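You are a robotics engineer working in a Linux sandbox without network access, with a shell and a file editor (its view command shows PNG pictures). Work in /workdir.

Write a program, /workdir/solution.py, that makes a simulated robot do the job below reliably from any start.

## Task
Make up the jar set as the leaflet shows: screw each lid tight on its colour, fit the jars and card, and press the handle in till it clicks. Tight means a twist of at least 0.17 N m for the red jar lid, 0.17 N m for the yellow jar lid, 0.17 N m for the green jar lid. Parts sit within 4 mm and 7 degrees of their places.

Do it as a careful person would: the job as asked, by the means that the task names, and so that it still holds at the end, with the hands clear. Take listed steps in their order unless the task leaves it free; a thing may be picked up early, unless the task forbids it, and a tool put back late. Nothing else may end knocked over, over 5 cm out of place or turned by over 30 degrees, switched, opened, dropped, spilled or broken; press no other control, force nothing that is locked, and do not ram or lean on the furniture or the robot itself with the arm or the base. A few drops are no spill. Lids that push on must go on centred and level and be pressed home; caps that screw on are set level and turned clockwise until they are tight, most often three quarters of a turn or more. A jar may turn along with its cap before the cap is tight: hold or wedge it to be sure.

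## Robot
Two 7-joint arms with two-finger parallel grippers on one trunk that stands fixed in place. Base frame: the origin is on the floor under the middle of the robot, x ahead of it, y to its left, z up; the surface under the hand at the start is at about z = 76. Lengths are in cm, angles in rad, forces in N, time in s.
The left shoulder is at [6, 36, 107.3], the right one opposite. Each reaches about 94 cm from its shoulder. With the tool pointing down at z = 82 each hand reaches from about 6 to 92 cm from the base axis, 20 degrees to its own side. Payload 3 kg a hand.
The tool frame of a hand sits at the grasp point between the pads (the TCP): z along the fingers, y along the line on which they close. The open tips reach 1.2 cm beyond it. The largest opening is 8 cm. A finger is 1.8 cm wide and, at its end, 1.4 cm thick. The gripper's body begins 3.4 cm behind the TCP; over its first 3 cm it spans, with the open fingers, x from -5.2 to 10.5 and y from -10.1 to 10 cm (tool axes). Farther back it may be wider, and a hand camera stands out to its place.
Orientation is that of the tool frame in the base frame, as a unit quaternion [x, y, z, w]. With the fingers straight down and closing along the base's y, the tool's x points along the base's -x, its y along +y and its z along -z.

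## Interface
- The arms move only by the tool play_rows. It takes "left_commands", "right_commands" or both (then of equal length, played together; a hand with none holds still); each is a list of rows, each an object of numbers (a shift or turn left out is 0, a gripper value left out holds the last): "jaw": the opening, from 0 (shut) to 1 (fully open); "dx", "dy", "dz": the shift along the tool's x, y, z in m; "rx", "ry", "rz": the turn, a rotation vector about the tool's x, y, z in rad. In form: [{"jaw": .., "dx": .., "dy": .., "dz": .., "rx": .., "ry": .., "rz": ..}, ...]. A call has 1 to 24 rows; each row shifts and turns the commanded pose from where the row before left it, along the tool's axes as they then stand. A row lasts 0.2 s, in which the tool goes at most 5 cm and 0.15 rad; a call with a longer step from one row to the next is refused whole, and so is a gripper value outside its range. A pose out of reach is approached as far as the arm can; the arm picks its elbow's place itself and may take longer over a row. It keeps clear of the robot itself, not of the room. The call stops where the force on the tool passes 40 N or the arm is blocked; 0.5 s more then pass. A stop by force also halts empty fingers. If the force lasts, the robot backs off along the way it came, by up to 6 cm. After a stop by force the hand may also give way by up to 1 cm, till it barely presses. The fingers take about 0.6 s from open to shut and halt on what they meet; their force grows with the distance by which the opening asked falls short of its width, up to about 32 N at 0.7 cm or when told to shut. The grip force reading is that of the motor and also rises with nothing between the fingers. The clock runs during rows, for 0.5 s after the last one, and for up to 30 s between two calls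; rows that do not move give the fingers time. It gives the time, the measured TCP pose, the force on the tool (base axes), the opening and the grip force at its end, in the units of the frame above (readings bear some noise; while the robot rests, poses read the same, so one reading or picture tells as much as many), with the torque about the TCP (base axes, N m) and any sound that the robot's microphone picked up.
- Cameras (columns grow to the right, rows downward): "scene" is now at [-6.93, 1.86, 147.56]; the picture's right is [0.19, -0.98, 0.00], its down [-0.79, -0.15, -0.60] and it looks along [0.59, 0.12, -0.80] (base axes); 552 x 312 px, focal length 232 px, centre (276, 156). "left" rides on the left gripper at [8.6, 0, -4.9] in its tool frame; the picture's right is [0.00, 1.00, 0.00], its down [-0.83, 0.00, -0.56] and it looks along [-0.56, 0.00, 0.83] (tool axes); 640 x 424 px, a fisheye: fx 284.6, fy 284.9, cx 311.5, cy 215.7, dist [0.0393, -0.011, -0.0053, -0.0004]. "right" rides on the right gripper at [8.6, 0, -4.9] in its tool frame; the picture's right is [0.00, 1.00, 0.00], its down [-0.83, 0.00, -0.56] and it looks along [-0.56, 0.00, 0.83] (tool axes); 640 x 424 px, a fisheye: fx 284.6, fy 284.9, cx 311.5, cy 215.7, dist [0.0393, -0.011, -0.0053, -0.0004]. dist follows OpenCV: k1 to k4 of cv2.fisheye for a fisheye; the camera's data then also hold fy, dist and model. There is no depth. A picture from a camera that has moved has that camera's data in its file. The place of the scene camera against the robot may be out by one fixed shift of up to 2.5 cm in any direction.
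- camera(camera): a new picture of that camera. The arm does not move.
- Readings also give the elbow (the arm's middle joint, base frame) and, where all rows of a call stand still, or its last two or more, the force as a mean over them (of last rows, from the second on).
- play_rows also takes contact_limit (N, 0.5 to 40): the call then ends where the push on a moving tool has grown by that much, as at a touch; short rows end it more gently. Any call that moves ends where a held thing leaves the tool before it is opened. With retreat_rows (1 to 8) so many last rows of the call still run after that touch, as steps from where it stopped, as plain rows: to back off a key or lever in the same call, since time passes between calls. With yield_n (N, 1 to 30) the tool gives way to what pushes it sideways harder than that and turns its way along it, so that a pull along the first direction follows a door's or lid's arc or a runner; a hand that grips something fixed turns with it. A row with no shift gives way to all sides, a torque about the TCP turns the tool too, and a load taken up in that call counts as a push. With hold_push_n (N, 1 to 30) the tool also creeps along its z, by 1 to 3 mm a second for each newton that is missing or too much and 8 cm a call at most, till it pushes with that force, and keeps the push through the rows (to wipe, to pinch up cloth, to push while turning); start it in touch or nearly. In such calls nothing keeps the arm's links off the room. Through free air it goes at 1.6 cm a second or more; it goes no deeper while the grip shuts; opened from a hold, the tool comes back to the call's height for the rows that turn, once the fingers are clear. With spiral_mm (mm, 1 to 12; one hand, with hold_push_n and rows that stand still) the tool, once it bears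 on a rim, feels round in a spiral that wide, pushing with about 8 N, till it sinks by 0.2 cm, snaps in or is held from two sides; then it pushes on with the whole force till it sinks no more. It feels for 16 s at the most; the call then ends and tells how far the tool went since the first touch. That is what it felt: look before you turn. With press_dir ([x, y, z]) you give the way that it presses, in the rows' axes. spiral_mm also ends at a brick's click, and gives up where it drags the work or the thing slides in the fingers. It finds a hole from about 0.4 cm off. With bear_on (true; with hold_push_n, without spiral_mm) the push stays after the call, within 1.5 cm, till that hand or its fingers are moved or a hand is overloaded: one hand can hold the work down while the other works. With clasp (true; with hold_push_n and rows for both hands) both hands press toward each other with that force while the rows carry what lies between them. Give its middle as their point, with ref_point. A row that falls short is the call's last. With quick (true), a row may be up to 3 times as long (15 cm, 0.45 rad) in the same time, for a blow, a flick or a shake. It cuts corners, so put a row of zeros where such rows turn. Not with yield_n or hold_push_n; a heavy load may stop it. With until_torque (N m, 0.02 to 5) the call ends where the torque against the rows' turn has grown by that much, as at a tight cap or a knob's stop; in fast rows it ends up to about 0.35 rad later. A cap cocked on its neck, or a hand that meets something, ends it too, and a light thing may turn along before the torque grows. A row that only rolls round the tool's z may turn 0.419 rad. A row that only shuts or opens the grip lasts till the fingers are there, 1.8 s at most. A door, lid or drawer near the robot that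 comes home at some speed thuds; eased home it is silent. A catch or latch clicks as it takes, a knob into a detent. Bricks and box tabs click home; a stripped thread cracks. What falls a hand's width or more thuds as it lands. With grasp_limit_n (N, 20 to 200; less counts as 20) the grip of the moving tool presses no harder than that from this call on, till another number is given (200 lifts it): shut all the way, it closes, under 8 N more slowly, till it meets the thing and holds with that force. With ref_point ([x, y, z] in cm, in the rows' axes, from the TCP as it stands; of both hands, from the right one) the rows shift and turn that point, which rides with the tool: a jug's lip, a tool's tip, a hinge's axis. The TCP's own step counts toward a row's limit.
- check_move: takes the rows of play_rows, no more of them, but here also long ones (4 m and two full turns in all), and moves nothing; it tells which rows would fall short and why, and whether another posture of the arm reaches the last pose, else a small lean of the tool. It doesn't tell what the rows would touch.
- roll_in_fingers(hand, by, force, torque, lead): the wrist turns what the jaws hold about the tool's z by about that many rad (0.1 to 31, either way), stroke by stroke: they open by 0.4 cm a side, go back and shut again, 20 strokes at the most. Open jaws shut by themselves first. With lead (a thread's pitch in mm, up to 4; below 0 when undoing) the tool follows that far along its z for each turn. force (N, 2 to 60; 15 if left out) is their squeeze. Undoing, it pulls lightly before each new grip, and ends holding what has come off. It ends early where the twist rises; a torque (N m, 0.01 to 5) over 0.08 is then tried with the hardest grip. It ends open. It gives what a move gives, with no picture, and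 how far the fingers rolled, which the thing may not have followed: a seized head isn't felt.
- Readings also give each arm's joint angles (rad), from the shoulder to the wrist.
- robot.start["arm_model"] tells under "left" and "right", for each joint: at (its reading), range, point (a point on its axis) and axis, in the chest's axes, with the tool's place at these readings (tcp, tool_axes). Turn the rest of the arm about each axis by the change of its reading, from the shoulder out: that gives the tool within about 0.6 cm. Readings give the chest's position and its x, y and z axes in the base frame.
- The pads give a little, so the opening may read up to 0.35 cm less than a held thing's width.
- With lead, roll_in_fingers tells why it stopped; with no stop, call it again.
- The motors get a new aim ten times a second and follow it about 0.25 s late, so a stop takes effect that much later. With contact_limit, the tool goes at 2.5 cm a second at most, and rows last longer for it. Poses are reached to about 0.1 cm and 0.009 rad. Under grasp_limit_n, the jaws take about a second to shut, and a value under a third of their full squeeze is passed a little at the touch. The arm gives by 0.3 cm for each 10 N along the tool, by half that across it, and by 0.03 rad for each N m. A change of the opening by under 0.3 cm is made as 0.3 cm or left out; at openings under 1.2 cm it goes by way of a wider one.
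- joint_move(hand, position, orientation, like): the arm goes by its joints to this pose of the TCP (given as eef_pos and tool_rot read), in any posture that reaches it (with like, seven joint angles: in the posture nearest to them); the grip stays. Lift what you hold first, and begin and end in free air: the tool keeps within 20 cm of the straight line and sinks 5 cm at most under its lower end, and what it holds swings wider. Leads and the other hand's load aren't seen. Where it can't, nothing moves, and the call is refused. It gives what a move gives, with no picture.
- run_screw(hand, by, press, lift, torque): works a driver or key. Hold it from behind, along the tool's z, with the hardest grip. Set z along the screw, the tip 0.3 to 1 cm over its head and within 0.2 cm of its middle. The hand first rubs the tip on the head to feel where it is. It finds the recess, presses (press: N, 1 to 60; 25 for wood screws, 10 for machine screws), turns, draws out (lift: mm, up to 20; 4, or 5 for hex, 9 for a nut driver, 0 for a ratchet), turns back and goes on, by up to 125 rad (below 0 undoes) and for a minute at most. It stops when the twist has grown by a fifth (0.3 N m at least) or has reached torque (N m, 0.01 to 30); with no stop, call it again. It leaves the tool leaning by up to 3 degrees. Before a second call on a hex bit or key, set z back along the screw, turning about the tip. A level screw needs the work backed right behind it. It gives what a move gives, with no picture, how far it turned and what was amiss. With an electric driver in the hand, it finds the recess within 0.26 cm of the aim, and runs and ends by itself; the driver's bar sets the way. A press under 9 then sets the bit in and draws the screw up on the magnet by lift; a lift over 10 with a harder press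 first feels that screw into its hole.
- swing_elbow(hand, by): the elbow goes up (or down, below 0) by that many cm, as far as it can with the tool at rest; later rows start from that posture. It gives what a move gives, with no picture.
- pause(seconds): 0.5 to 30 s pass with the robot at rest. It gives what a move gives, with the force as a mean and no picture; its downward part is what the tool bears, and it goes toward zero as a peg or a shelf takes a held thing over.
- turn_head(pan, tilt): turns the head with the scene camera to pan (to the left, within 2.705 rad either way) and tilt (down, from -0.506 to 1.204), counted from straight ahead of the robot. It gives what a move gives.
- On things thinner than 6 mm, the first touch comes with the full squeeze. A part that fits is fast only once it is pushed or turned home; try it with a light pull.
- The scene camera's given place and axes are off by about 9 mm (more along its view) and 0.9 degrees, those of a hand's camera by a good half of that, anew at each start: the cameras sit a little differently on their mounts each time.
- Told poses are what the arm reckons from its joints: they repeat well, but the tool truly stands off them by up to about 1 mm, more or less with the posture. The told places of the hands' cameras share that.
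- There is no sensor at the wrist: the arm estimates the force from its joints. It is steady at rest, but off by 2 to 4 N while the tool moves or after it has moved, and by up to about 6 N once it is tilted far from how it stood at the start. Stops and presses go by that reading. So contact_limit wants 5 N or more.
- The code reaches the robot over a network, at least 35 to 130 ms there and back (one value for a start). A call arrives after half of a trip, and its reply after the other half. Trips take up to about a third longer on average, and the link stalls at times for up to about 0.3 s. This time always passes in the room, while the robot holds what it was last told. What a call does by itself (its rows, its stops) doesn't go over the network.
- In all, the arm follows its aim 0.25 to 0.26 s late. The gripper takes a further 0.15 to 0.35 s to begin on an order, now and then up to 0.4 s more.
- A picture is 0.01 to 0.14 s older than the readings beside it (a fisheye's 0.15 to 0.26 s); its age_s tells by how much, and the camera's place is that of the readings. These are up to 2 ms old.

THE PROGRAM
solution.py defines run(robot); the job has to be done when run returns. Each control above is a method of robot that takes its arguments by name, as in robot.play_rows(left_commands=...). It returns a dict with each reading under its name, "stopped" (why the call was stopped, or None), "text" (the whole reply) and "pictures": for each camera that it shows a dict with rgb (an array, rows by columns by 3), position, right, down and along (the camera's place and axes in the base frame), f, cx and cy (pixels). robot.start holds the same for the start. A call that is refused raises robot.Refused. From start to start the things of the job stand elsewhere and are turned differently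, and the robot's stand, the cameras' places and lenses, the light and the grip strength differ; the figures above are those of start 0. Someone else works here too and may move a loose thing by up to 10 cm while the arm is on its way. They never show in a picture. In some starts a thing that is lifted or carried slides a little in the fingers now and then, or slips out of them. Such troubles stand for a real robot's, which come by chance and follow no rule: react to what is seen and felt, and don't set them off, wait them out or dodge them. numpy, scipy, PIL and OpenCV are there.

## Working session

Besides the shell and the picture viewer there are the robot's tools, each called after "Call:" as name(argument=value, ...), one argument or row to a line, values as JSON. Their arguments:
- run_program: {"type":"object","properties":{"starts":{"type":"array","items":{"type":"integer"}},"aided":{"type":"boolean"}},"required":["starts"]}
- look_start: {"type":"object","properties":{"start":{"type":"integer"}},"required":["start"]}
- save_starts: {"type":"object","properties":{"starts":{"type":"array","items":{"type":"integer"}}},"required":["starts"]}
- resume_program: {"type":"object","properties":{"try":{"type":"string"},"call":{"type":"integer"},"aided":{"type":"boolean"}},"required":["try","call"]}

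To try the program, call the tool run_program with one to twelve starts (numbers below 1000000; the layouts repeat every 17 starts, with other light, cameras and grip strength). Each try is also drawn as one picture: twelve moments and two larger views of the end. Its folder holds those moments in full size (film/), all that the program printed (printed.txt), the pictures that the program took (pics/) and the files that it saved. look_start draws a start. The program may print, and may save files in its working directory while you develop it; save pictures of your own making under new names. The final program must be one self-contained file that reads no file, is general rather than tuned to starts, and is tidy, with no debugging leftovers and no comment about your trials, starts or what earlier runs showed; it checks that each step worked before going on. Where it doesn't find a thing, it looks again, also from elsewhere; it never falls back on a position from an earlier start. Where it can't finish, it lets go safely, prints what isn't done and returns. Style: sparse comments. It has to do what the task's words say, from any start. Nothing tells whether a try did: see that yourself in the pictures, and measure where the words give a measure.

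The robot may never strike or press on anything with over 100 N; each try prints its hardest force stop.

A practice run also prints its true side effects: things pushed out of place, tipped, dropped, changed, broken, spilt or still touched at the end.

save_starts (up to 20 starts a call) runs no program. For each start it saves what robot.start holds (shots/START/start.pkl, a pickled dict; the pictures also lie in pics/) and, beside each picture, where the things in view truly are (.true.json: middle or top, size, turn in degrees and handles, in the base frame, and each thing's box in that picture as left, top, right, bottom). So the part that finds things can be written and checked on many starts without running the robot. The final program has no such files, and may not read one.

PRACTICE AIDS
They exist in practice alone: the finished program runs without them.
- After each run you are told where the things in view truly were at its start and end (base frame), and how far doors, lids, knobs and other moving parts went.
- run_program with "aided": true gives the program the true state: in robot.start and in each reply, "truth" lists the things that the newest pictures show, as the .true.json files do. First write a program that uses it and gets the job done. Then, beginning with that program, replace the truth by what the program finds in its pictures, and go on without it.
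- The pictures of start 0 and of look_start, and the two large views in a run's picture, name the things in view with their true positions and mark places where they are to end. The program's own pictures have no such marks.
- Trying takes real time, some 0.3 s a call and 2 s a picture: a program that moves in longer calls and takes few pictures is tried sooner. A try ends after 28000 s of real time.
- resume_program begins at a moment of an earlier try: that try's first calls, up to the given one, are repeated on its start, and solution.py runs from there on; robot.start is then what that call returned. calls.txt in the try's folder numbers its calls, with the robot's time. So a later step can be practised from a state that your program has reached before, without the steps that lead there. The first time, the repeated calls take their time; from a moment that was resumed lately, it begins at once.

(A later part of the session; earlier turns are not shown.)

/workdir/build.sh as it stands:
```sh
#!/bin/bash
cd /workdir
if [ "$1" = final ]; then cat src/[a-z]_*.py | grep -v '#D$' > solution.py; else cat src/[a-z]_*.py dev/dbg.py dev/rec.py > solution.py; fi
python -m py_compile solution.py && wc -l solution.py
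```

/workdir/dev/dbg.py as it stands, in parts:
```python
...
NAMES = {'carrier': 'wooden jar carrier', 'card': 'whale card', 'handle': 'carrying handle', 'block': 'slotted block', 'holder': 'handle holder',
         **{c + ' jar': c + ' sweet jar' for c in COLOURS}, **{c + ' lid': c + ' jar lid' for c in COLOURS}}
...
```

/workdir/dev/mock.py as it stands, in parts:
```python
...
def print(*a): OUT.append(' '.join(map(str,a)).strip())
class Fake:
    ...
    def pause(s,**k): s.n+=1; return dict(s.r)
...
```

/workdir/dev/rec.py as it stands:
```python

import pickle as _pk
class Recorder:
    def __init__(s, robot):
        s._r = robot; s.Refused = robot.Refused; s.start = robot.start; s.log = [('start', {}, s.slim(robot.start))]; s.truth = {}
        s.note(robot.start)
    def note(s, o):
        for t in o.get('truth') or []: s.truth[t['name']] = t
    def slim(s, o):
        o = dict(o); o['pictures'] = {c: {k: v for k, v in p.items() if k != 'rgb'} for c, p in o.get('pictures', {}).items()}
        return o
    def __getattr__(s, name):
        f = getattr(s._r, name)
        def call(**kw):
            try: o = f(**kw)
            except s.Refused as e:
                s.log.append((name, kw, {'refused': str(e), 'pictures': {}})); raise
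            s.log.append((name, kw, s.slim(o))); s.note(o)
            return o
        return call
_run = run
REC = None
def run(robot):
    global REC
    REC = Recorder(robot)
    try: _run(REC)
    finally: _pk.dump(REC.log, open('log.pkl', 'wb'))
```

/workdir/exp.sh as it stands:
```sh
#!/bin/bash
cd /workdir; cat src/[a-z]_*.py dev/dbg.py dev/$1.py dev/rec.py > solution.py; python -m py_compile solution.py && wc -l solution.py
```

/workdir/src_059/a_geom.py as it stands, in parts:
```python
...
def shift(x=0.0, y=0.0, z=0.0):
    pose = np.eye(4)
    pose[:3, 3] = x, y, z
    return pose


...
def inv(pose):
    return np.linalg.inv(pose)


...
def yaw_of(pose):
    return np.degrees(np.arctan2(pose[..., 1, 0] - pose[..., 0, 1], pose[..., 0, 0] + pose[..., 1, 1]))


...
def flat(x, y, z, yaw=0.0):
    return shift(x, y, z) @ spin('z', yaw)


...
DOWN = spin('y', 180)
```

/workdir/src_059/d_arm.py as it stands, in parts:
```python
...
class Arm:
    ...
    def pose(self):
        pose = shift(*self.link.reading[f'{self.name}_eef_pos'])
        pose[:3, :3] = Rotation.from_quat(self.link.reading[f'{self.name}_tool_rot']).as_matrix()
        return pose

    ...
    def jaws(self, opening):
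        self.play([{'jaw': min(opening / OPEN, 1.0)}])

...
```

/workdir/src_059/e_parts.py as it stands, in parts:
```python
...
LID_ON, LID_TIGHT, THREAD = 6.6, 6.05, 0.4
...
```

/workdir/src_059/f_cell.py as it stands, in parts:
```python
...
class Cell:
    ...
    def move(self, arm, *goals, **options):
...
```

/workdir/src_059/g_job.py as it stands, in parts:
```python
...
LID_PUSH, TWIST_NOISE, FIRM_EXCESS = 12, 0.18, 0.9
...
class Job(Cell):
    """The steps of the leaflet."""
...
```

Call:
run_program(
  starts=[7000,7001,7002,7003,7004,7005,7006,7007,7008,7009,7010,7011],
)

```text
start 7000: the program ran to its end; ended at 697 s after 457 calls; force stops 0; side effects: none; picture: runs/059_start7000/film.png
truly, at the start (base frame, cm): wooden jar carrier middle [63.6, 6.0, 78.4], turned -90.0 degrees; red sweet jar middle [72.2, 22.8, 80.5], turned 105.0 degrees; yellow sweet jar middle [52.4, 4.4, 80.5], turned 157.0 degrees; green sweet jar middle [44.1, 25.7, 80.2], turned -77.0 degrees; whale card middle [70.0, -15.0, 79.7], turned -90.0 degrees; red jar lid middle [44.1, 0.0, 77.3], turned -133.0 degrees; yellow jar lid middle [47.5, 13.7, 77.7], turned 39.0 degrees; green jar lid middle [49.0, -8.1, 77.7], turned 7.0 degrees; carrying handle middle [61.5, -26.5, 83.8], turned 0.0 degrees; handle holder middle [61.5, -26.5, 77.9], turned 0.0 degrees; slotted block middle [70.0, -15.0, 77.7], turned -90.0 degrees; gift with a red bow middle [86.0, 35.7, 85.9], turned -89.0 degrees; beige work board middle [60.5, 6.0, 76.4], turned -90.0 degrees; maroon gift middle [86.1, 35.9, 79.2], turned -90.0 degrees
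truly, at the end (base frame, cm): wooden jar carrier middle [64.0, 6.0, 78.4], turned -93.0 degrees; red sweet jar middle [65.3, 12.6, 81.3], turned 86.0 degrees; yellow sweet jar middle [64.9, 6.0, 81.3], turned 176.0 degrees; green sweet jar middle [64.6, -0.6, 81.3], turned -95.0 degrees; whale card middle [60.4, 6.2, 80.0], turned -93.0 degrees; red jar lid middle [65.3, 12.6, 84.5], turned 132.0 degrees; yellow jar lid middle [64.9, 6.0, 84.5], turned -47.0 degrees; green jar lid middle [64.6, -0.6, 84.5], turned -63.0 degrees; carrying handle middle [64.9, 5.9, 84.1], turned 87.0 degrees; handle holder middle [61.6, -26.5, 77.9], turned 0.0 degrees
The set is made up.

start 7001: the program ran to its end; ended at 751 s after 507 calls; force stops 0; side effects: none; picture: runs/059_start7001/film.png
truly, at the start (base frame, cm): wooden jar carrier middle [45.7, 18.9, 78.4], turned 89.0 degrees; red sweet jar middle [63.9, 32.6, 80.5], turned 160.0 degrees; yellow sweet jar middle [66.6, 22.4, 80.5], turned 116.0 degrees; green sweet jar middle [67.8, 48.8, 80.5], turned -69.0 degrees; whale card middle [70.0, -5.0, 79.7], turned -90.0 degrees; red jar lid middle [59.6, 11.7, 77.7], turned 18.0 degrees; yellow jar lid middle [56.5, 4.2, 77.7], turned -80.0 degrees; green jar lid middle [53.0, -6.0, 77.7], turned -118.0 degrees; carrying handle middle [61.5, -16.5, 83.8], turned 0.0 degrees; handle holder middle [61.5, -16.5, 77.9], turned 0.0 degrees; slotted block middle [70.0, -5.0, 77.7], turned -90.0 degrees; beige work board middle [60.5, 16.0, 76.4], turned -90.0 degrees; gift with a red bow middle [86.0, 45.7, 85.9], turned -89.0 degrees; leaflet middle [88.0, 12.4, 89.3], turned -91.0 degrees
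truly, at the end (base frame, cm): wooden jar carrier middle [55.0, 38.8, 78.4], turned 79.0 degrees; red sweet jar middle [52.8, 32.5, 81.3], turned 168.0 degrees; yellow sweet jar middle [54.0, 39.0, 81.3], turned 77.0 degrees; green sweet jar middle [55.3, 45.4, 81.3], turned 166.0 degrees; whale card middle [58.5, 38.2, 80.0], turned 79.0 degrees; red jar lid middle [52.8, 32.5, 84.5], turned -56.0 degrees; yellow jar lid middle [54.0, 39.0, 84.5], turned -149.0 degrees; green jar lid middle [55.3, 45.4, 84.5], turned -168.0 degrees; carrying handle middle [54.1, 39.0, 84.1], turned 79.0 degrees
truly, parts that move: upper blank right front tab turns from 90 (shut) to 0 (open) degrees: -0 at the start, -0 to -0 on the way, -0 at the end; lower blank right front tab turns from 90 (shut) to 0 (open) degrees: -0 at the start, -0 to -0 on the way, -0 at the end
green jar: it slipped from the fingers
The set is made up.

start 7002: the program ran to its end; ended at 660 s after 456 calls; force stops 0; side effects: none; picture: runs/059_start7002/film.png
truly, at the start (base frame, cm): wooden jar carrier middle [60.8, 14.6, 78.4], turned 24.0 degrees; red sweet jar middle [47.1, 42.0, 80.5], turned -132.0 degrees; yellow sweet jar middle [55.6, 31.9, 80.5], turned 39.0 degrees; green sweet jar middle [65.9, 52.0, 80.5], turned -179.0 degrees; whale card middle [70.4, -4.8, 79.7], turned -90.0 degrees; red jar lid middle [53.4, -7.3, 77.7], turned -90.0 degrees; yellow jar lid middle [61.4, -3.8, 77.7], turned -90.0 degrees; green jar lid middle [45.1, -1.8, 77.4], turned 122.0 degrees; carrying handle middle [61.9, -16.3, 83.8], turned 0.0 degrees; handle holder middle [61.9, -16.3, 77.9], turned 0.0 degrees; slotted block middle [70.4, -4.8, 77.7], turned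 -90.0 degrees; beige work board middle [60.9, 16.2, 76.4], turned -90.0 degrees
truly, at the end (base frame, cm): wooden jar carrier middle [60.6, 14.5, 78.4], turned 18.0 degrees; red sweet jar middle [54.0, 13.3, 81.3], turned -164.0 degrees; yellow sweet jar middle [60.3, 15.4, 81.3], turned 15.0 degrees; green sweet jar middle [66.6, 17.4, 81.3], turned -165.0 degrees; whale card middle [61.7, 11.1, 80.0], turned 18.0 degrees; red jar lid middle [54.0, 13.3, 84.5], turned 166.0 degrees; yellow jar lid middle [60.3, 15.4, 84.5], turned -155.0 degrees; green jar lid middle [66.6, 17.4, 84.5], turned 76.0 degrees; carrying handle middle [60.4, 15.4, 84.1], turned 17.0 degrees
truly, parts that move: upper blank right front tab turns from 90 (shut) to 0 (open) degrees: -0 at the start, -0 to -0 on the way, -0 at the end; upper blank right wall turns from 90 (shut) to 0 (open) degrees: 0 at the start, 0 to 0 on the way, 0 at the end; lower blank right front tab turns from 90 (shut) to 0 (open) degrees: -0 at the start, -0 to -0 on the way, -0 at the end
The set is made up.

start 7003: the program ran to its end; ended at 715 s after 478 calls; force stops 0; side effects: none; picture: runs/059_start7003/film.png
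truly, at the start (base frame, cm): wooden jar carrier middle [66.9, 8.0, 78.4], turned -175.0 degrees; red sweet jar middle [55.2, 46.0, 80.5], turned -81.0 degrees; yellow sweet jar middle [74.1, 45.6, 80.5], turned 55.0 degrees; green sweet jar middle [66.6, 49.1, 80.5], turned -180.0 degrees; whale card middle [75.2, -8.7, 79.7], turned -90.0 degrees; red jar lid middle [49.4, 2.4, 77.3], turned 71.0 degrees; yellow jar lid middle [58.6, 18.1, 77.7], turned -123.0 degrees; green jar lid middle [54.1, -5.6, 77.7], turned -64.0 degrees; carrying handle middle [66.7, -20.2, 83.8], turned 0.0 degrees; handle holder middle [66.7, -20.2, 77.9], turned 0.0 degrees; beige work board middle [65.7, 12.3, 76.4], turned -90.0 degrees; slotted block middle [75.2, -8.7, 77.7], turned -90.0 degrees; leaflet middle [91.7, 4.6, 89.3], turned -91.0 degrees
truly, at the end (base frame, cm): wooden jar carrier middle [63.9, 7.8, 78.4], turned -161.0 degrees; red sweet jar middle [70.5, 9.0, 81.3], turned -163.0 degrees; yellow sweet jar middle [64.2, 6.9, 81.3], turned 114.0 degrees; green sweet jar middle [57.9, 4.7, 81.3], turned -163.0 degrees; whale card middle [62.8, 11.2, 80.0], turned -161.0 degrees; red jar lid middle [70.5, 9.0, 84.5], turned 77.0 degrees; yellow jar lid middle [64.2, 6.9, 84.5], turned -100.0 degrees; green jar lid middle [57.9, 4.7, 84.5], turned -104.0 degrees; carrying handle middle [64.2, 6.9, 84.1], turned 19.0 degrees
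truly, parts that move: upper blank right front tab turns from 90 (shut) to 0 (open) degrees: -0 at the start, -0 to -0 on the way, -0 at the end; lower blank right front tab turns from 90 (shut) to 0 (open) degrees: -0 at the start, -0 to -0 on the way, -0 at the end; upper blank front wall turns from 90 (shut) to 0 (open) degrees: 0 at the start, 0 to 0 on the way, 0 at the end
The set is made up.

start 7004: the program ran to its end; ended at 678 s after 455 calls; force stops 0; side effects: none; picture: runs/059_start7004/film.png
truly, at the start (base frame, cm): wooden jar carrier middle [53.3, 7.9, 78.4], turned -90.0 degrees; red sweet jar middle [52.3, 28.0, 80.5], turned -107.0 degrees; yellow sweet jar middle [42.7, 1.1, 80.5], turned 119.0 degrees; green sweet jar middle [36.5, 39.6, 80.5], turned -97.0 degrees; whale card middle [59.8, -13.1, 79.7], turned -90.0 degrees; red jar lid middle [52.0, -12.6, 77.7], turned 91.0 degrees; yellow jar lid middle [41.6, 9.5, 77.7], turned 118.0 degrees; green jar lid middle [34.5, -5.5, 77.4], turned 179.0 degrees; carrying handle middle [51.3, -24.6, 83.8], turned 0.0 degrees; beige work board middle [50.3, 7.9, 76.4], turned -90.0 degrees; handle holder middle [51.3, -24.6, 77.9], turned 0.0 degrees; slotted block middle [59.8, -13.1, 77.7], turned -90.0 degrees; gift with a red bow middle [76.0, 35.7, 85.9], turned -89.0 degrees; maroon gift middle [76.1, 35.9, 79.2], turned -91.0 degrees; leaflet middle [76.5, -0.9, 89.3], turned -89.0 degrees
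truly, at the end (base frame, cm): wooden jar carrier middle [53.3, 8.1, 78.4], turned -95.0 degrees; red sweet jar middle [54.9, 14.5, 81.3], turned -97.0 degrees; yellow sweet jar middle [54.3, 8.0, 81.3], turned 83.0 degrees; green sweet jar middle [53.7, 1.5, 81.3], turned 173.0 degrees; whale card middle [49.7, 8.5, 80.0], turned -95.0 degrees; red jar lid middle [54.9, 14.5, 84.5], turned -11.0 degrees; yellow jar lid middle [54.3, 8.0, 84.5], turned 16.0 degrees; green jar lid middle [53.7, 1.5, 84.5], turned 74.0 degrees; carrying handle middle [54.3, 8.0, 84.1], turned 85.0 degrees; handle holder middle [51.3, -24.6, 77.9], turned 0.0 degrees
The set is made up.

start 7005: the program ran to its end; ended at 802 s after 537 calls; force stops 0; side effects: none; picture: runs/059_start7005/film.png
truly, at the start (base frame, cm): wooden jar carrier middle [67.8, 21.8, 78.4], turned -178.0 degrees; red sweet jar middle [80.7, 44.9, 80.5], turned 110.0 degrees; yellow sweet jar middle [72.0, 4.4, 80.5], turned 155.0 degrees; green sweet jar middle [82.1, 34.8, 80.5], turned -31.0 degrees; whale card middle [80.0, -10.0, 79.7], turned -90.0 degrees; red jar lid middle [55.1, -13.2, 77.5], turned 148.0 degrees; yellow jar lid middle [58.2, -1.1, 77.7], turned -179.0 degrees; green jar lid middle [54.5, 10.2, 77.4], turned -57.0 degrees; carrying handle middle [71.5, -21.5, 83.8], turned 0.0 degrees; handle holder middle [71.5, -21.5, 77.9], turned 0.0 degrees; beige work board middle [70.5, 11.0, 76.4], turned -90.0 degrees; gift with a red bow middle [96.0, 40.7, 85.9], turned -89.0 degrees
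truly, at the end (base frame, cm): wooden jar carrier middle [67.2, 9.0, 78.4], turned -138.0 degrees; red sweet jar middle [72.7, 12.7, 81.3], turned 130.0 degrees; yellow sweet jar middle [67.8, 8.3, 81.3], turned -135.0 degrees; green sweet jar middle [62.8, 3.9, 81.3], turned 40.0 degrees; whale card middle [64.8, 11.6, 80.0], turned -138.0 degrees; red jar lid middle [72.7, 12.7, 84.5], turned 160.0 degrees; yellow jar lid middle [67.8, 8.3, 84.5], turned 166.0 degrees; green jar lid middle [62.8, 3.9, 84.5], turned -92.0 degrees; carrying handle middle [67.8, 8.3, 84.1], turned 42.0 degrees
truly, parts that move: upper blank right front tab turns from 90 (shut) to 0 (open) degrees: -0 at the start, -0 to -0 on the way, -0 at the end; lower blank right front tab turns from 90 (shut) to 0 (open) degrees: -0 at the start, -0 to -0 on the way, -0 at the end
The set is made up.

start 7006: the program ran to its end; ended at 672 s after 455 calls; force stops 0; side effects: none; picture: runs/059_start7006/film.png
truly, at the start (base frame, cm): wooden jar carrier middle [68.7, 9.3, 78.4], turned -90.0 degrees; red sweet jar middle [66.9, 33.0, 80.5], turned -155.0 degrees; yellow sweet jar middle [52.9, 27.6, 80.5], turned -63.0 degrees; green sweet jar middle [76.5, 33.8, 80.5], turned -63.0 degrees; whale card middle [75.1, -11.8, 79.7], turned -90.0 degrees; red jar lid middle [57.1, 3.5, 77.7], turned -50.0 degrees; yellow jar lid middle [49.4, 2.7, 77.3], turned -6.0 degrees; green jar lid middle [50.3, -14.9, 77.5], turned -86.0 degrees; carrying handle middle [66.6, -23.2, 83.8], turned 0.0 degrees; gift with a red bow middle [91.0, 40.7, 85.9], turned -89.0 degrees; handle holder middle [66.6, -23.2, 77.9], turned 0.0 degrees; beige work board middle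 [65.6, 9.3, 76.4], turned -90.0 degrees; maroon gift middle [91.1, 40.9, 79.2], turned -91.0 degrees; slotted block middle [75.1, -11.8, 77.7], turned -90.0 degrees
truly, at the end (base frame, cm): wooden jar carrier middle [68.7, 9.2, 78.4], turned -94.0 degrees; red sweet jar middle [70.2, 15.7, 81.3], turned 173.0 degrees; yellow sweet jar middle [69.6, 9.1, 81.3], turned -96.0 degrees; green sweet jar middle [69.1, 2.6, 81.3], turned 174.0 degrees; whale card middle [65.1, 9.6, 80.0], turned -94.0 degrees; red jar lid middle [70.2, 15.7, 84.5], turned -163.0 degrees; yellow jar lid middle [69.6, 9.1, 84.5], turned -113.0 degrees; green jar lid middle [69.1, 2.6, 84.5], turned 165.0 degrees; carrying handle middle [69.7, 9.1, 84.1], turned 86.0 degrees
The set is made up.

start 7007: the program ran to its end; ended at 654 s after 462 calls; force stops 0; side effects: none; picture: runs/059_start7007/film.png
truly, at the start (base frame, cm): wooden jar carrier middle [46.0, 17.8, 78.4], turned 167.0 degrees; red sweet jar middle [37.4, 40.8, 80.5], turned 87.0 degrees; yellow sweet jar middle [42.4, 33.2, 80.5], turned 75.0 degrees; green sweet jar middle [57.9, 40.2, 80.5], turned 50.0 degrees; whale card middle [59.1, -3.7, 79.7], turned -90.0 degrees; red jar lid middle [34.3, 1.4, 77.5], turned 42.0 degrees; yellow jar lid middle [55.7, 29.3, 77.7], turned 32.0 degrees; green jar lid middle [46.7, -0.2, 77.7], turned -101.0 degrees; carrying handle middle [50.5, -15.1, 83.8], turned 0.0 degrees; leaflet middle [76.3, 11.7, 89.3], turned -89.0 degrees; slotted block middle [59.1, -3.7, 77.7], turned -90.0 degrees; gift with a red bow middle [76.0, 45.7, 85.9], turned -89.0 degrees; handle holder middle [50.5, -15.1, 77.9], turned 0.0 degrees; maroon gift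 middle [76.1, 45.9, 79.2], turned -90.0 degrees; beige work board middle [49.8, 17.4, 76.4], turned -90.0 degrees
truly, at the end (base frame, cm): wooden jar carrier middle [46.3, 17.9, 78.4], turned 164.0 degrees; red sweet jar middle [52.4, 15.2, 81.3], turned 72.0 degrees; yellow sweet jar middle [46.0, 17.0, 81.3], turned 71.0 degrees; green sweet jar middle [39.7, 18.8, 81.3], turned -19.0 degrees; whale card middle [47.2, 21.3, 80.0], turned 164.0 degrees; red jar lid middle [52.4, 15.2, 84.5], turned -14.0 degrees; yellow jar lid middle [46.0, 17.0, 84.5], turned -70.0 degrees; green jar lid middle [39.7, 18.8, 84.5], turned -177.0 degrees; carrying handle middle [46.0, 17.0, 84.1], turned -16.0 degrees; beige work board middle [49.8, 17.3, 76.4], turned -90.0 degrees
truly, parts that move: upper blank right front tab turns from 90 (shut) to 0 (open) degrees: -0 at the start, -0 to -0 on the way, -0 at the end
The set is made up.

start 7008: the program ran to its end; ended at 660 s after 473 calls; force stops 0; side effects: none; picture: runs/059_start7008/film.png
truly, at the start (base frame, cm): wooden jar carrier middle [68.1, 15.6, 78.4], turned -89.0 degrees; red sweet jar middle [64.4, 45.6, 80.5], turned 16.0 degrees; yellow sweet jar middle [52.0, 9.7, 80.5], turned 101.0 degrees; green sweet jar middle [53.6, 25.9, 80.5], turned 74.0 degrees; whale card middle [74.9, -5.2, 79.7], turned -89.0 degrees; red jar lid middle [53.4, -9.0, 77.7], turned 98.0 degrees; yellow jar lid middle [68.5, -1.9, 77.7], turned 13.0 degrees; green jar lid middle [59.2, -1.4, 77.7], turned -71.0 degrees; carrying handle middle [66.6, -16.9, 83.8], turned 1.0 degrees; handle holder middle [66.6, -16.9, 77.9], turned 1.0 degrees; beige work board middle [65.0,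 15.6, 76.4], turned -89.0 degrees; slotted block middle [74.9, -5.2, 77.7], turned -89.0 degrees; leaflet middle [91.5, 11.1, 89.3], turned -90.0 degrees; gift with a red bow middle [91.0, 45.7, 85.9], turned -89.0 degrees
truly, at the end (base frame, cm): wooden jar carrier middle [66.9, 16.2, 78.4], turned -113.0 degrees; red sweet jar middle [70.3, 21.8, 81.3], turned -23.0 degrees; yellow sweet jar middle [67.8, 15.8, 81.3], turned 65.0 degrees; green sweet jar middle [65.2, 9.7, 81.3], turned 69.0 degrees; whale card middle [63.6, 17.6, 80.0], turned -113.0 degrees; red jar lid middle [70.3, 21.8, 84.5], turned 26.0 degrees; yellow jar lid middle [67.8, 15.8, 84.5], turned -97.0 degrees; green jar lid middle [65.2, 9.7, 84.7], turned -31.0 degrees; carrying handle middle [67.8, 15.8, 84.1], turned 67.0 degrees
truly, parts that move: upper blank right front tab turns from 90 (shut) to 0 (open) degrees: -0 at the start, -0 to -0 on the way, -0 at the end
red jar: it slipped from the fingers
The set is made up.

start 7009: the program ran to its end; ended at 826 s after 558 calls; force stops 0; side effects: none; picture: runs/059_start7009/film.png
truly, at the start (base frame, cm): wooden jar carrier middle [69.9, 16.9, 78.4], turned -5.0 degrees; red sweet jar middle [60.9, 58.8, 78.5], turned -156.0 degrees; yellow sweet jar middle [62.8, 29.3, 80.5], turned 36.0 degrees; green sweet jar middle [76.9, 34.2, 80.5], turned -138.0 degrees; whale card middle [80.0, -5.0, 79.7], turned -90.0 degrees; red jar lid middle [60.0, 5.4, 77.7], turned 175.0 degrees; yellow jar lid middle [68.9, 0.0, 77.7], turned 36.0 degrees; green jar lid middle [54.5, -8.4, 77.4], turned 35.0 degrees; carrying handle middle [71.5, -16.5, 83.8], turned 0.0 degrees; handle holder middle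 [71.5, -16.5, 77.9], turned 0.0 degrees; beige work board middle [70.5, 16.0, 76.4], turned -90.0 degrees; slotted block middle [80.0, -5.0, 77.7], turned -90.0 degrees
truly, at the end (base frame, cm): wooden jar carrier middle [67.8, 12.6, 78.4], turned 13.0 degrees; red sweet jar middle [61.1, 12.0, 81.3], turned 104.0 degrees; yellow sweet jar middle [67.5, 13.6, 81.3], turned 102.0 degrees; green sweet jar middle [73.9, 15.1, 81.3], turned -169.0 degrees; whale card middle [68.6, 9.3, 80.0], turned 13.0 degrees; red jar lid middle [61.1, 12.0, 84.5], turned 121.0 degrees; yellow jar lid middle [67.5, 13.6, 84.5], turned -13.0 degrees; green jar lid middle [73.9, 15.1, 84.5], turned 0.0 degrees; carrying handle middle [67.5, 13.6, 84.1], turned 13.0 degrees
truly, parts that move: upper blank right front tab turns from 90 (shut) to 0 (open) degrees: -0 at the start, -0 to -0 on the way, -0 at the end
red jar: it slipped from the fingers
red jar: it had fallen over
green jar: it slipped from the fingers
The set is made up.

start 7010: the program ran to its end; ended at 650 s after 459 calls; force stops 0; side effects: none; picture: runs/059_start7010/film.png
truly, at the start (base frame, cm): wooden jar carrier middle [51.0, 10.4, 78.4], turned -11.0 degrees; red sweet jar middle [54.2, 30.3, 80.5], turned -97.0 degrees; yellow sweet jar middle [64.4, 35.2, 80.5], turned 125.0 degrees; green sweet jar middle [60.8, 49.9, 80.5], turned -168.0 degrees; whale card middle [64.7, -7.9, 79.7], turned -90.0 degrees; red jar lid middle [46.1, -12.2, 77.7], turned 92.0 degrees; yellow jar lid middle [39.4, -2.4, 77.4], turned -66.0 degrees; green jar lid middle [51.7, -0.9, 77.7], turned 87.0 degrees; carrying handle middle [56.1, -19.3, 83.8], turned 0.0 degrees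; gift with a red bow middle [81.0, 40.7, 85.9], turned -89.0 degrees; handle holder middle [56.1, -19.3, 77.9], turned 0.0 degrees; beige work board middle [55.3, 13.2, 76.4], turned -90.0 degrees; maroon gift middle [81.1, 40.9, 79.2], turned -91.0 degrees; leaflet middle [82.5, 5.8, 89.3], turned -91.0 degrees; slotted block middle [64.7, -7.9, 77.7], turned -90.0 degrees
truly, at the end (base frame, cm): wooden jar carrier middle [51.1, 10.3, 78.4], turned -16.0 degrees; red sweet jar middle [45.0, 13.1, 81.3], turned -108.0 degrees; yellow sweet jar middle [51.4, 11.3, 81.3], turned 72.0 degrees; green sweet jar middle [57.7, 9.5, 81.3], turned 162.0 degrees; whale card middle [50.1, 7.0, 80.0], turned -16.0 degrees; red jar lid middle [45.0, 13.1, 84.5], turned 117.0 degrees; yellow jar lid middle [51.4, 11.3, 84.5], turned -104.0 degrees; green jar lid middle [57.7, 9.5, 84.5], turned 92.0 degrees; carrying handle middle [51.4, 11.3, 84.1], turned -16.0 degrees
truly, parts that move: upper blank right front tab turns from 90 (shut) to 0 (open) degrees: -0 at the start, -0 to -0 on the way, -0 at the end; lower blank right front tab turns from 90 (shut) to 0 (open) degrees: -0 at the start, -0 to -0 on the way, -0 at the end
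The set is made up.

start 7011: the program ran to its end; ended at 793 s after 510 calls; force stops 0; side effects: none; picture: runs/059_start7011/film.png
truly, at the start (base frame, cm): wooden jar carrier middle [56.3, 13.9, 78.4], turned 90.0 degrees; red sweet jar middle [52.8, 40.8, 80.5], turned -45.0 degrees; yellow sweet jar middle [38.7, 22.8, 80.1], turned -117.0 degrees; green sweet jar middle [43.2, 35.3, 80.5], turned -37.0 degrees; whale card middle [65.0, -15.0, 79.7], turned -90.0 degrees; red jar lid middle [55.6, -15.0, 77.7], turned 26.0 degrees; yellow jar lid middle [41.7, 12.3, 77.7], turned 132.0 degrees; green jar lid middle [47.2, -1.4, 77.7], turned -167.0 degrees; carrying handle middle [56.5, -26.5, 83.8], turned 0.0 degrees; slotted block middle [65.0, -15.0, 77.7], turned -90.0 degrees; handle holder middle [56.5, -26.5, 77.9], turned 0.0 degrees; leaflet middle [82.1, 2.8, 89.3], turned -92.0 degrees; gift with a red bow middle [81.0, 35.7, 85.9], turned -89.0 degrees; beige work board middle [55.5, 6.0, 76.4], turned -90.0 degrees; maroon gift middle [81.1, 35.9, 79.2], turned -91.0 degrees; gift tag middle [97.0, -28.0, 76.0], turned -99.0 degrees
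truly, at the end (base frame, cm): wooden jar carrier middle [56.3, 17.4, 78.4], turned 59.0 degrees; red sweet jar middle [52.1, 12.3, 81.3], turned -124.0 degrees; yellow sweet jar middle [55.5, 17.9, 81.3], turned -127.0 degrees; green sweet jar middle [58.9, 23.6, 81.3], turned -123.0 degrees; whale card middle [59.4, 15.5, 80.0], turned 59.0 degrees; red jar lid middle [52.1, 12.3, 84.5], turned -90.0 degrees; yellow jar lid middle [55.5, 17.9, 84.5], turned 11.0 degrees; green jar lid middle [58.9, 23.6, 84.5], turned 117.0 degrees; carrying handle middle [55.5, 17.9, 84.1], turned 59.0 degrees; handle holder middle [56.6, -26.6, 77.9], turned 0.0 degrees
truly, parts that move: upper blank right front tab turns from 90 (shut) to 0 (open) degrees: -0 at the start, -0 to -0 on the way, -0 at the end; lower blank right front tab turns from 90 (shut) to 0 (open) degrees: -0 at the start, -0 to -0 on the way, -0 at the end
handle: it slipped from the fingers
The set is made up.
```

```bash
cd /workdir && python - <<'EOF'
L=[l.split() for l in open('runs/059_start7008/calls.txt')]
s=''; 
for k,l in enumerate(L):
    if k<135: continue
    dt=float(l[1])-float(L[k-1][1])
    s+={'play_rows':'%.1f '%dt,'pause':'p ','camera':'C[%s] '%l[0],'check_move':'\nCHK '}.get(l[-1],l[-1])
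print(s)
EOF
grep "screw" runs/057_start6005/debug.txt | awk '{printf "%s:%s/%s ", $3,$7,$9; if ($3>=88) print ""}'; ./build.sh
```

```text
1.2 1.1 1.3 1.1 1.1 1.3 1.1 1.0 p 2.9 1.7 1.1 1.2 1.1 1.1 1.2 1.1 1.2 1.1 1.2 1.1 1.1 p 3.1 1.6 1.2 1.1 1.1 1.2 1.1 1.2 1.1 1.2 1.1 1.1 1.0 p 3.0 1.8 1.1 1.2 1.1 1.2 1.1 1.2 1.1 1.1 1.2 1.1 1.0 p 2.9 1.7 1.1 1.2 1.1 1.1 1.2 1.1 1.2 1.1 1.1 0.8 0.7 0.8 0.7 0.8 0.7 0.8 1.4 1.1 p 3.5 1.6 1.1 1.1 0.9 1.9 1.0 1.3 p 1.9 p C[219] 
CHK 3.1 p C[223] 1.2 2.1 1.7 2.7 p C[229] 2.8 p C[232] 0.8 p 2.7 1.1 1.2 1.1 1.2 1.1 1.1 1.2 1.1 1.2 1.1 1.2 p 2.9 1.7 1.1 1.2 1.1 1.1 1.2 1.1 1.2 1.1 1.1 1.2 0.9 p 2.9 1.5 1.2 1.1 1.1 1.2 1.1 1.2 1.2 1.1 1.2 1.1 1.2 p 2.9 1.7 1.1 1.2 1.1 1.2 1.1 1.1 1.2 1.1 1.3 1.1 0.9 p 2.9 1.8 1.1 1.1 1.2 1.1 1.0 1.1 1.2 1.1 1.1 1.2 1.1 1.2 p 3.2 1.7 1.1 1.4 1.1 0.7 0.8 0.7 2.0 1.2 1.3 p 1.6 p C[319] 
CHK 2.6 p C[323] 1.2 2.2 1.6 2.4 p C[329] 2.6 p C[332] 0.8 p 2.5 1.1 1.2 1.1 1.0 1.1 1.1 1.0 1.1 1.2 1.1 1.1 1.4 p 3.2 1.6 1.2 1.2 1.1 1.2 1.1 1.2 1.1 1.1 1.2 1.1 1.0 p 3.0 1.6 1.1 1.2 1.1 1.2 1.1 1.2 1.1 1.1 1.2 1.1 1.2 p 2.9 1.5 1.1 1.2 1.1 0.9 0.8 0.9 1.0 0.7 0.8 0.7 0.8 0.7 0.7 0.8 0.7 0.8 0.7 1.9 1.2 1.3 p 1.5 p C[402] 
CHK 4.1 p C[406] 4.2 p C[409] 1.2 2.2 1.1 3.6 p C[415] 1.9 p C[418] 0.9 p 2.3 0.7 0.8 p 2.8 1.2 1.5 p 1.5 p C[431] 2.0 p C[434] 2.2 p C[437] 
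CHK 2.5 p C[441] 4.2 p C[444] 1.2 2.2 1.6 3.0 2.9 p C[451] 2.4 p C[454] 2.1 p C[457] 2.2 p C[460] 0.9 p 4.5 1.7 2.2 1.1 1.2 p 1.6 p C[471] 4.5 p 
11:9/0.07 22:11/0.07 33:11/-0.01 44:11/0.09 55:11/0.01 66:10/0.08 77:12/0.00 88:12/0.04 
11:6/0.00 22:9/0.09 33:12/-0.05 44:11/0.12 55:11/0.08 66:13/0.06 77:13/0.02 88:12/0.07 
11:7/0.00 22:11/0.11 33:10/0.07 44:10/-0.02 55:12/0.08 66:9/0.07 77:11/0.03 88:10/0.05 
11:10/0.00 22:9/-0.03 33:10/0.11 44:13/0.12 55:12/-0.03 66:10/0.08 77:12/0.08 88:14/0.15 
11:7/-0.07 22:10/0.01 33:10/0.06 44:11/0.02 55:11/0.01 66:12/0.10 77:12/0.15 88:12/0.24 
11:8/0.23 18:10/0.71 20:9/0.67 23:10/0.64 11:9/0.12 22:9/0.01 33:11/0.03 44:12/0.11 55:11/0.09 66:12/-0.01 77:11/0.08 88:12/0.01 
11:8/0.10 22:9/0.04 33:10/0.09 44:14/0.00 55:10/0.08 66:13/0.00 77:13/0.00 88:11/0.11 
11:8/0.09 22:10/0.09 33:9/0.10 44:12/0.02 55:12/-0.01 66:14/0.03 77:12/0.05 88:12/0.06 
11:7/0.07 22:10/0.00 33:10/0.08 44:10/0.15 55:10/0.10 66:14/0.06 77:11/0.08 88:10/0.01 
11:8/0.08 22:9/0.06 33:11/0.04 44:11/0.02 55:11/0.01 66:12/0.04 77:12/0.14 88:11/0.20 
11:9/0.30 14:11/0.27 16:10/0.36 18:12/0.93 21:10/0.89 11:10/-0.02 22:9/0.12 33:9/0.04 44:11/0.03 55:10/0.03 66:12/-0.01 77:11/-0.01 88:10/0.02 
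11:8/-0.05 22:11/0.00 33:11/0.07 44:11/0.07 55:10/0.06 66:12/0.05 77:11/0.08 88:11/0.05 
11:8/-0.05 22:8/0.08 33:9/0.02 44:11/0.05 55:10/0.08 66:12/0.02 77:12/0.03 88:14/0.10 
11:7/-0.02 22:7/0.08 33:11/0.09 44:10/-0.02 55:13/0.03 66:10/0.05 77:10/0.10 88:14/0.07 
11:6/0.01 22:10/0.10 33:10/-0.02 44:12/0.07 55:12/0.15 66:13/-0.05 77:12/0.00 88:10/0.18 
11:8/0.30 14:8/0.33 16:11/0.29 18:12/0.30 21:12/0.59 24:9/0.55 1957 solution.py
```

Call:
run_program(
  starts=[7008],
  aided=true,
)

```text
start 7008: the program ran to its end; ended at 654 s after 474 calls; force stops 0; side effects: none; picture: runs/060_start7008/film.png
truly, at the start (base frame, cm): wooden jar carrier middle [68.1, 15.6, 78.4], turned -89.0 degrees; red sweet jar middle [64.4, 45.6, 80.5], turned 16.0 degrees; yellow sweet jar middle [52.0, 9.7, 80.5], turned 101.0 degrees; green sweet jar middle [53.6, 25.9, 80.5], turned 74.0 degrees; whale card middle [74.9, -5.2, 79.7], turned -89.0 degrees; red jar lid middle [53.4, -9.0, 77.7], turned 98.0 degrees; yellow jar lid middle [68.5, -1.9, 77.7], turned 13.0 degrees; green jar lid middle [59.2, -1.4, 77.7], turned -71.0 degrees; carrying handle middle [66.6, -16.9, 83.8], turned 1.0 degrees; handle holder middle [66.6, -16.9, 77.9], turned 1.0 degrees; beige work board middle [65.0, 15.6, 76.4], turned -89.0 degrees; slotted block middle [74.9, -5.2, 77.7], turned -89.0 degrees; leaflet middle [91.5, 11.1, 89.3], turned -90.0 degrees; gift with a red bow middle [91.0, 45.7, 85.9], turned -89.0 degrees
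truly, at the end (base frame, cm): wooden jar carrier middle [67.9, 15.8, 78.4], turned -94.0 degrees; red sweet jar middle [69.3, 22.3, 81.3], turned -8.0 degrees; yellow sweet jar middle [68.9, 15.8, 81.3], turned 83.0 degrees; green sweet jar middle [68.5, 9.2, 81.3], turned 86.0 degrees; whale card middle [64.3, 16.1, 80.0], turned -94.0 degrees; red jar lid middle [69.3, 22.3, 84.5], turned 39.0 degrees; yellow jar lid middle [68.9, 15.8, 84.5], turned -72.0 degrees; green jar lid middle [68.5, 9.2, 84.5], turned -135.0 degrees; carrying handle middle [68.9, 15.7, 84.1], turned 86.0 degrees
truly, parts that move: upper blank right front tab turns from 90 (shut) to 0 (open) degrees: -0 at the start, -0 to -0 on the way, -0 at the end
[474] The set is made up.
```

```bash
cd /workdir && sed -n 374,381p runs/059_start7008/calls.txt && cat dev/rec.py && cat > dev/ex17.py <<'EOF'


def run(robot):
    start = robot.pause(seconds=0.5)
    start['pictures'] = {c: robot.camera(camera=c)['pictures'][c] for c in ('scene', 'left', 'right')}
    robot.start = start
    job = Job(robot)
    arm = job.arms[0]
    def show(tag):
        r = job.link.reading
        print('   ', tag, arm.pose[:3, 3], 'yaw %.1f' % yaw_of(arm.pose @ DOWN), 'F', np.array(r['left_contact_force']), 'T', np.array(r['left_ft_torque']), 'w', arm.width, np.array(arm.joints), job.link.heard)
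    def truth():
        robot.camera(camera='left'); robot.camera(camera='scene')
        for k in ('carrier', 'green jar', 'green lid', 'yellow lid'):
            t = REC.truth.get(NAMES[k]); print('   ', k, t and (t['centre'], t['yaw'], t['tilt']))
    show('start'); truth()
    start, axis, angle, press = arm.aim, shift(*arm.aim[:2, 3]), 0, 0.4
    def tool(angle, press):
        return axis @ flat(0, 0, -press - THREAD * angle / 360, -angle) @ inv(axis) @ start
    job.move(arm, tool(0, press), step=0.2); show(0)
    for d in [11, 11] + [7] * 4 + [2.5] * 11 + [5] * 3:
        angle += d
        press = np.clip(press + (LID_PUSH - arm.push) / 50, 0.15, 0.9)
        job.move(arm, tool(angle, press), turn=0.09); show(angle)
    truth()
    job.move(arm, tool(angle, 0), step=0.25); show('up')
    arm.jaws(6); truth()
EOF
./exp.sh ex17
```

```text
374 532.3 s play_rows
375 533.5 s play_rows
376 534.5 s pause
377 537.4 s play_rows
378 538.9 s play_rows
379 540.0 s play_rows
380 541.2 s play_rows
381 542.3 s play_rows

import pickle as _pk
class Recorder:
    def __init__(s, robot):
        s._r = robot; s.Refused = robot.Refused; s.start = robot.start; s.log = [('start', {}, s.slim(robot.start))]; s.truth = {}
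        s.note(robot.start)
    def note(s, o):
        for t in o.get('truth') or []: s.truth[t['name']] = t
    def slim(s, o):
        o = dict(o); o['pictures'] = {c: {k: v for k, v in p.items() if k != 'rgb'} for c, p in o.get('pictures', {}).items()}
        return o
    def __getattr__(s, name):
        f = getattr(s._r, name)
        def call(**kw):
            try: o = f(**kw)
            except s.Refused as e:
                s.log.append((name, kw, {'refused': str(e), 'pictures': {}})); raise
            s.log.append((name, kw, s.slim(o))); s.note(o)
            return o
        return call
_run = run
REC = None
def run(robot):
    global REC
    REC = Recorder(robot)
    try: _run(REC)
    finally: _pk.dump(REC.log, open('log.pkl', 'wb'))
1984 solution.py
```

Call:
resume_program(
  try="059_start7008",
  call=377,
  aided=true,
)

```text
start 7008: the program ran to its end; ended at 559 s after 33 calls; force stops 0; side effects: none; picture: runs/061_start7008/film.png
truly, at the start (base frame, cm): wooden jar carrier middle [68.1, 15.6, 78.4], turned -89.0 degrees; red sweet jar middle [64.4, 45.6, 80.5], turned 16.0 degrees; yellow sweet jar middle [52.0, 9.7, 80.5], turned 101.0 degrees; green sweet jar middle [53.6, 25.9, 80.5], turned 74.0 degrees; whale card middle [74.9, -5.2, 79.7], turned -89.0 degrees; red jar lid middle [53.4, -9.0, 77.7], turned 98.0 degrees; yellow jar lid middle [68.5, -1.9, 77.7], turned 13.0 degrees; green jar lid middle [59.2, -1.4, 77.7], turned -71.0 degrees; carrying handle middle [66.6, -16.9, 83.8], turned 1.0 degrees; handle holder middle [66.6, -16.9, 77.9], turned 1.0 degrees; beige work board middle [65.0, 15.6, 76.4], turned -89.0 degrees; slotted block middle [74.9, -5.2, 77.7], turned -89.0 degrees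; leaflet middle [91.5, 11.1, 89.3], turned -90.0 degrees; gift with a red bow middle [91.0, 45.7, 85.9], turned -89.0 degrees
truly, at the end (base frame, cm): wooden jar carrier middle [67.1, 16.1, 78.4], turned -113.0 degrees; red sweet jar middle [70.5, 21.8, 81.3], turned -23.0 degrees; yellow sweet jar middle [68.0, 15.7, 81.3], turned 65.0 degrees; green sweet jar middle [65.4, 9.7, 81.3], turned 65.0 degrees; whale card middle [75.0, -5.3, 79.7], turned -89.0 degrees; red jar lid middle [70.5, 21.8, 84.5], turned 25.0 degrees; yellow jar lid middle [68.0, 15.7, 84.5], turned -98.0 degrees; green jar lid middle [65.4, 9.7, 84.7], turned 35.0 degrees; carrying handle middle [66.7, -16.9, 83.8], turned 1.0 degrees; beige work board middle [65.1, 15.5, 76.4], turned -89.0 degrees; slotted block middle [75.0, -5.3, 77.7], turned -89.0 degrees; leaflet middle [91.5, 11.1, 89.3], turned -90.0 degrees; handle holder middle [66.7, -16.9, 77.9], turned 1.0 degrees; gift with a red bow middle [91.0, 45.7, 85.9], turned -89.0 degrees; maroon gift middle [91.1, 45.9, 79.2], turned -91.0 degrees
truly, parts that move: upper blank right front tab turns from 90 (shut) to 0 (open) degrees: -0 at the start, -0 to -0 on the way, -0 at the end; lower blank right front tab turns from 90 (shut) to 0 (open) degrees: -0 at the start, -0 to -0 on the way, -0 at the end
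```

```bash
cd /workdir && ./exp.sh ex17
```

```text
1984 solution.py
```

Call:
resume_program(
  try="059_start7008",
  call=378,
  aided=true,
)

```text
start 7008: the program ran to its end; ended at 561 s after 33 calls; force stops 0; side effects: none; picture: runs/062_start7008/film.png
truly, at the start (base frame, cm): wooden jar carrier middle [68.1, 15.6, 78.4], turned -89.0 degrees; red sweet jar middle [64.4, 45.6, 80.5], turned 16.0 degrees; yellow sweet jar middle [52.0, 9.7, 80.5], turned 101.0 degrees; green sweet jar middle [53.6, 25.9, 80.5], turned 74.0 degrees; whale card middle [74.9, -5.2, 79.7], turned -89.0 degrees; red jar lid middle [53.4, -9.0, 77.7], turned 98.0 degrees; yellow jar lid middle [68.5, -1.9, 77.7], turned 13.0 degrees; green jar lid middle [59.2, -1.4, 77.7], turned -71.0 degrees; carrying handle middle [66.6, -16.9, 83.8], turned 1.0 degrees; handle holder middle [66.6, -16.9, 77.9], turned 1.0 degrees; beige work board middle [65.0, 15.6, 76.4], turned -89.0 degrees; slotted block middle [74.9, -5.2, 77.7], turned -89.0 degrees; leaflet middle [91.5, 11.1, 89.3], turned -90.0 degrees; gift with a red bow middle [91.0, 45.7, 85.9], turned -89.0 degrees
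truly, at the end (base frame, cm): wooden jar carrier middle [67.1, 16.1, 78.4], turned -113.0 degrees; red sweet jar middle [70.5, 21.7, 81.3], turned -23.0 degrees; yellow sweet jar middle [67.9, 15.7, 81.3], turned 65.0 degrees; green sweet jar middle [65.3, 9.6, 81.3], turned 64.0 degrees; whale card middle [75.0, -5.3, 79.7], turned -89.0 degrees; red jar lid middle [70.5, 21.7, 84.5], turned 25.0 degrees; yellow jar lid middle [67.9, 15.7, 84.5], turned -98.0 degrees; green jar lid middle [65.3, 9.6, 84.6], turned -58.0 degrees; carrying handle middle [66.7, -16.9, 83.8], turned 1.0 degrees; beige work board middle [65.1, 15.5, 76.4], turned -89.0 degrees; slotted block middle [75.0, -5.3, 77.7], turned -89.0 degrees; leaflet middle [91.5, 11.1, 89.3], turned -90.0 degrees; handle holder middle [66.7, -16.9, 77.9], turned 1.0 degrees; gift with a red bow middle [91.0, 45.7, 85.9], turned -89.0 degrees; maroon gift middle [91.1, 45.9, 79.2], turned -91.0 degrees
```

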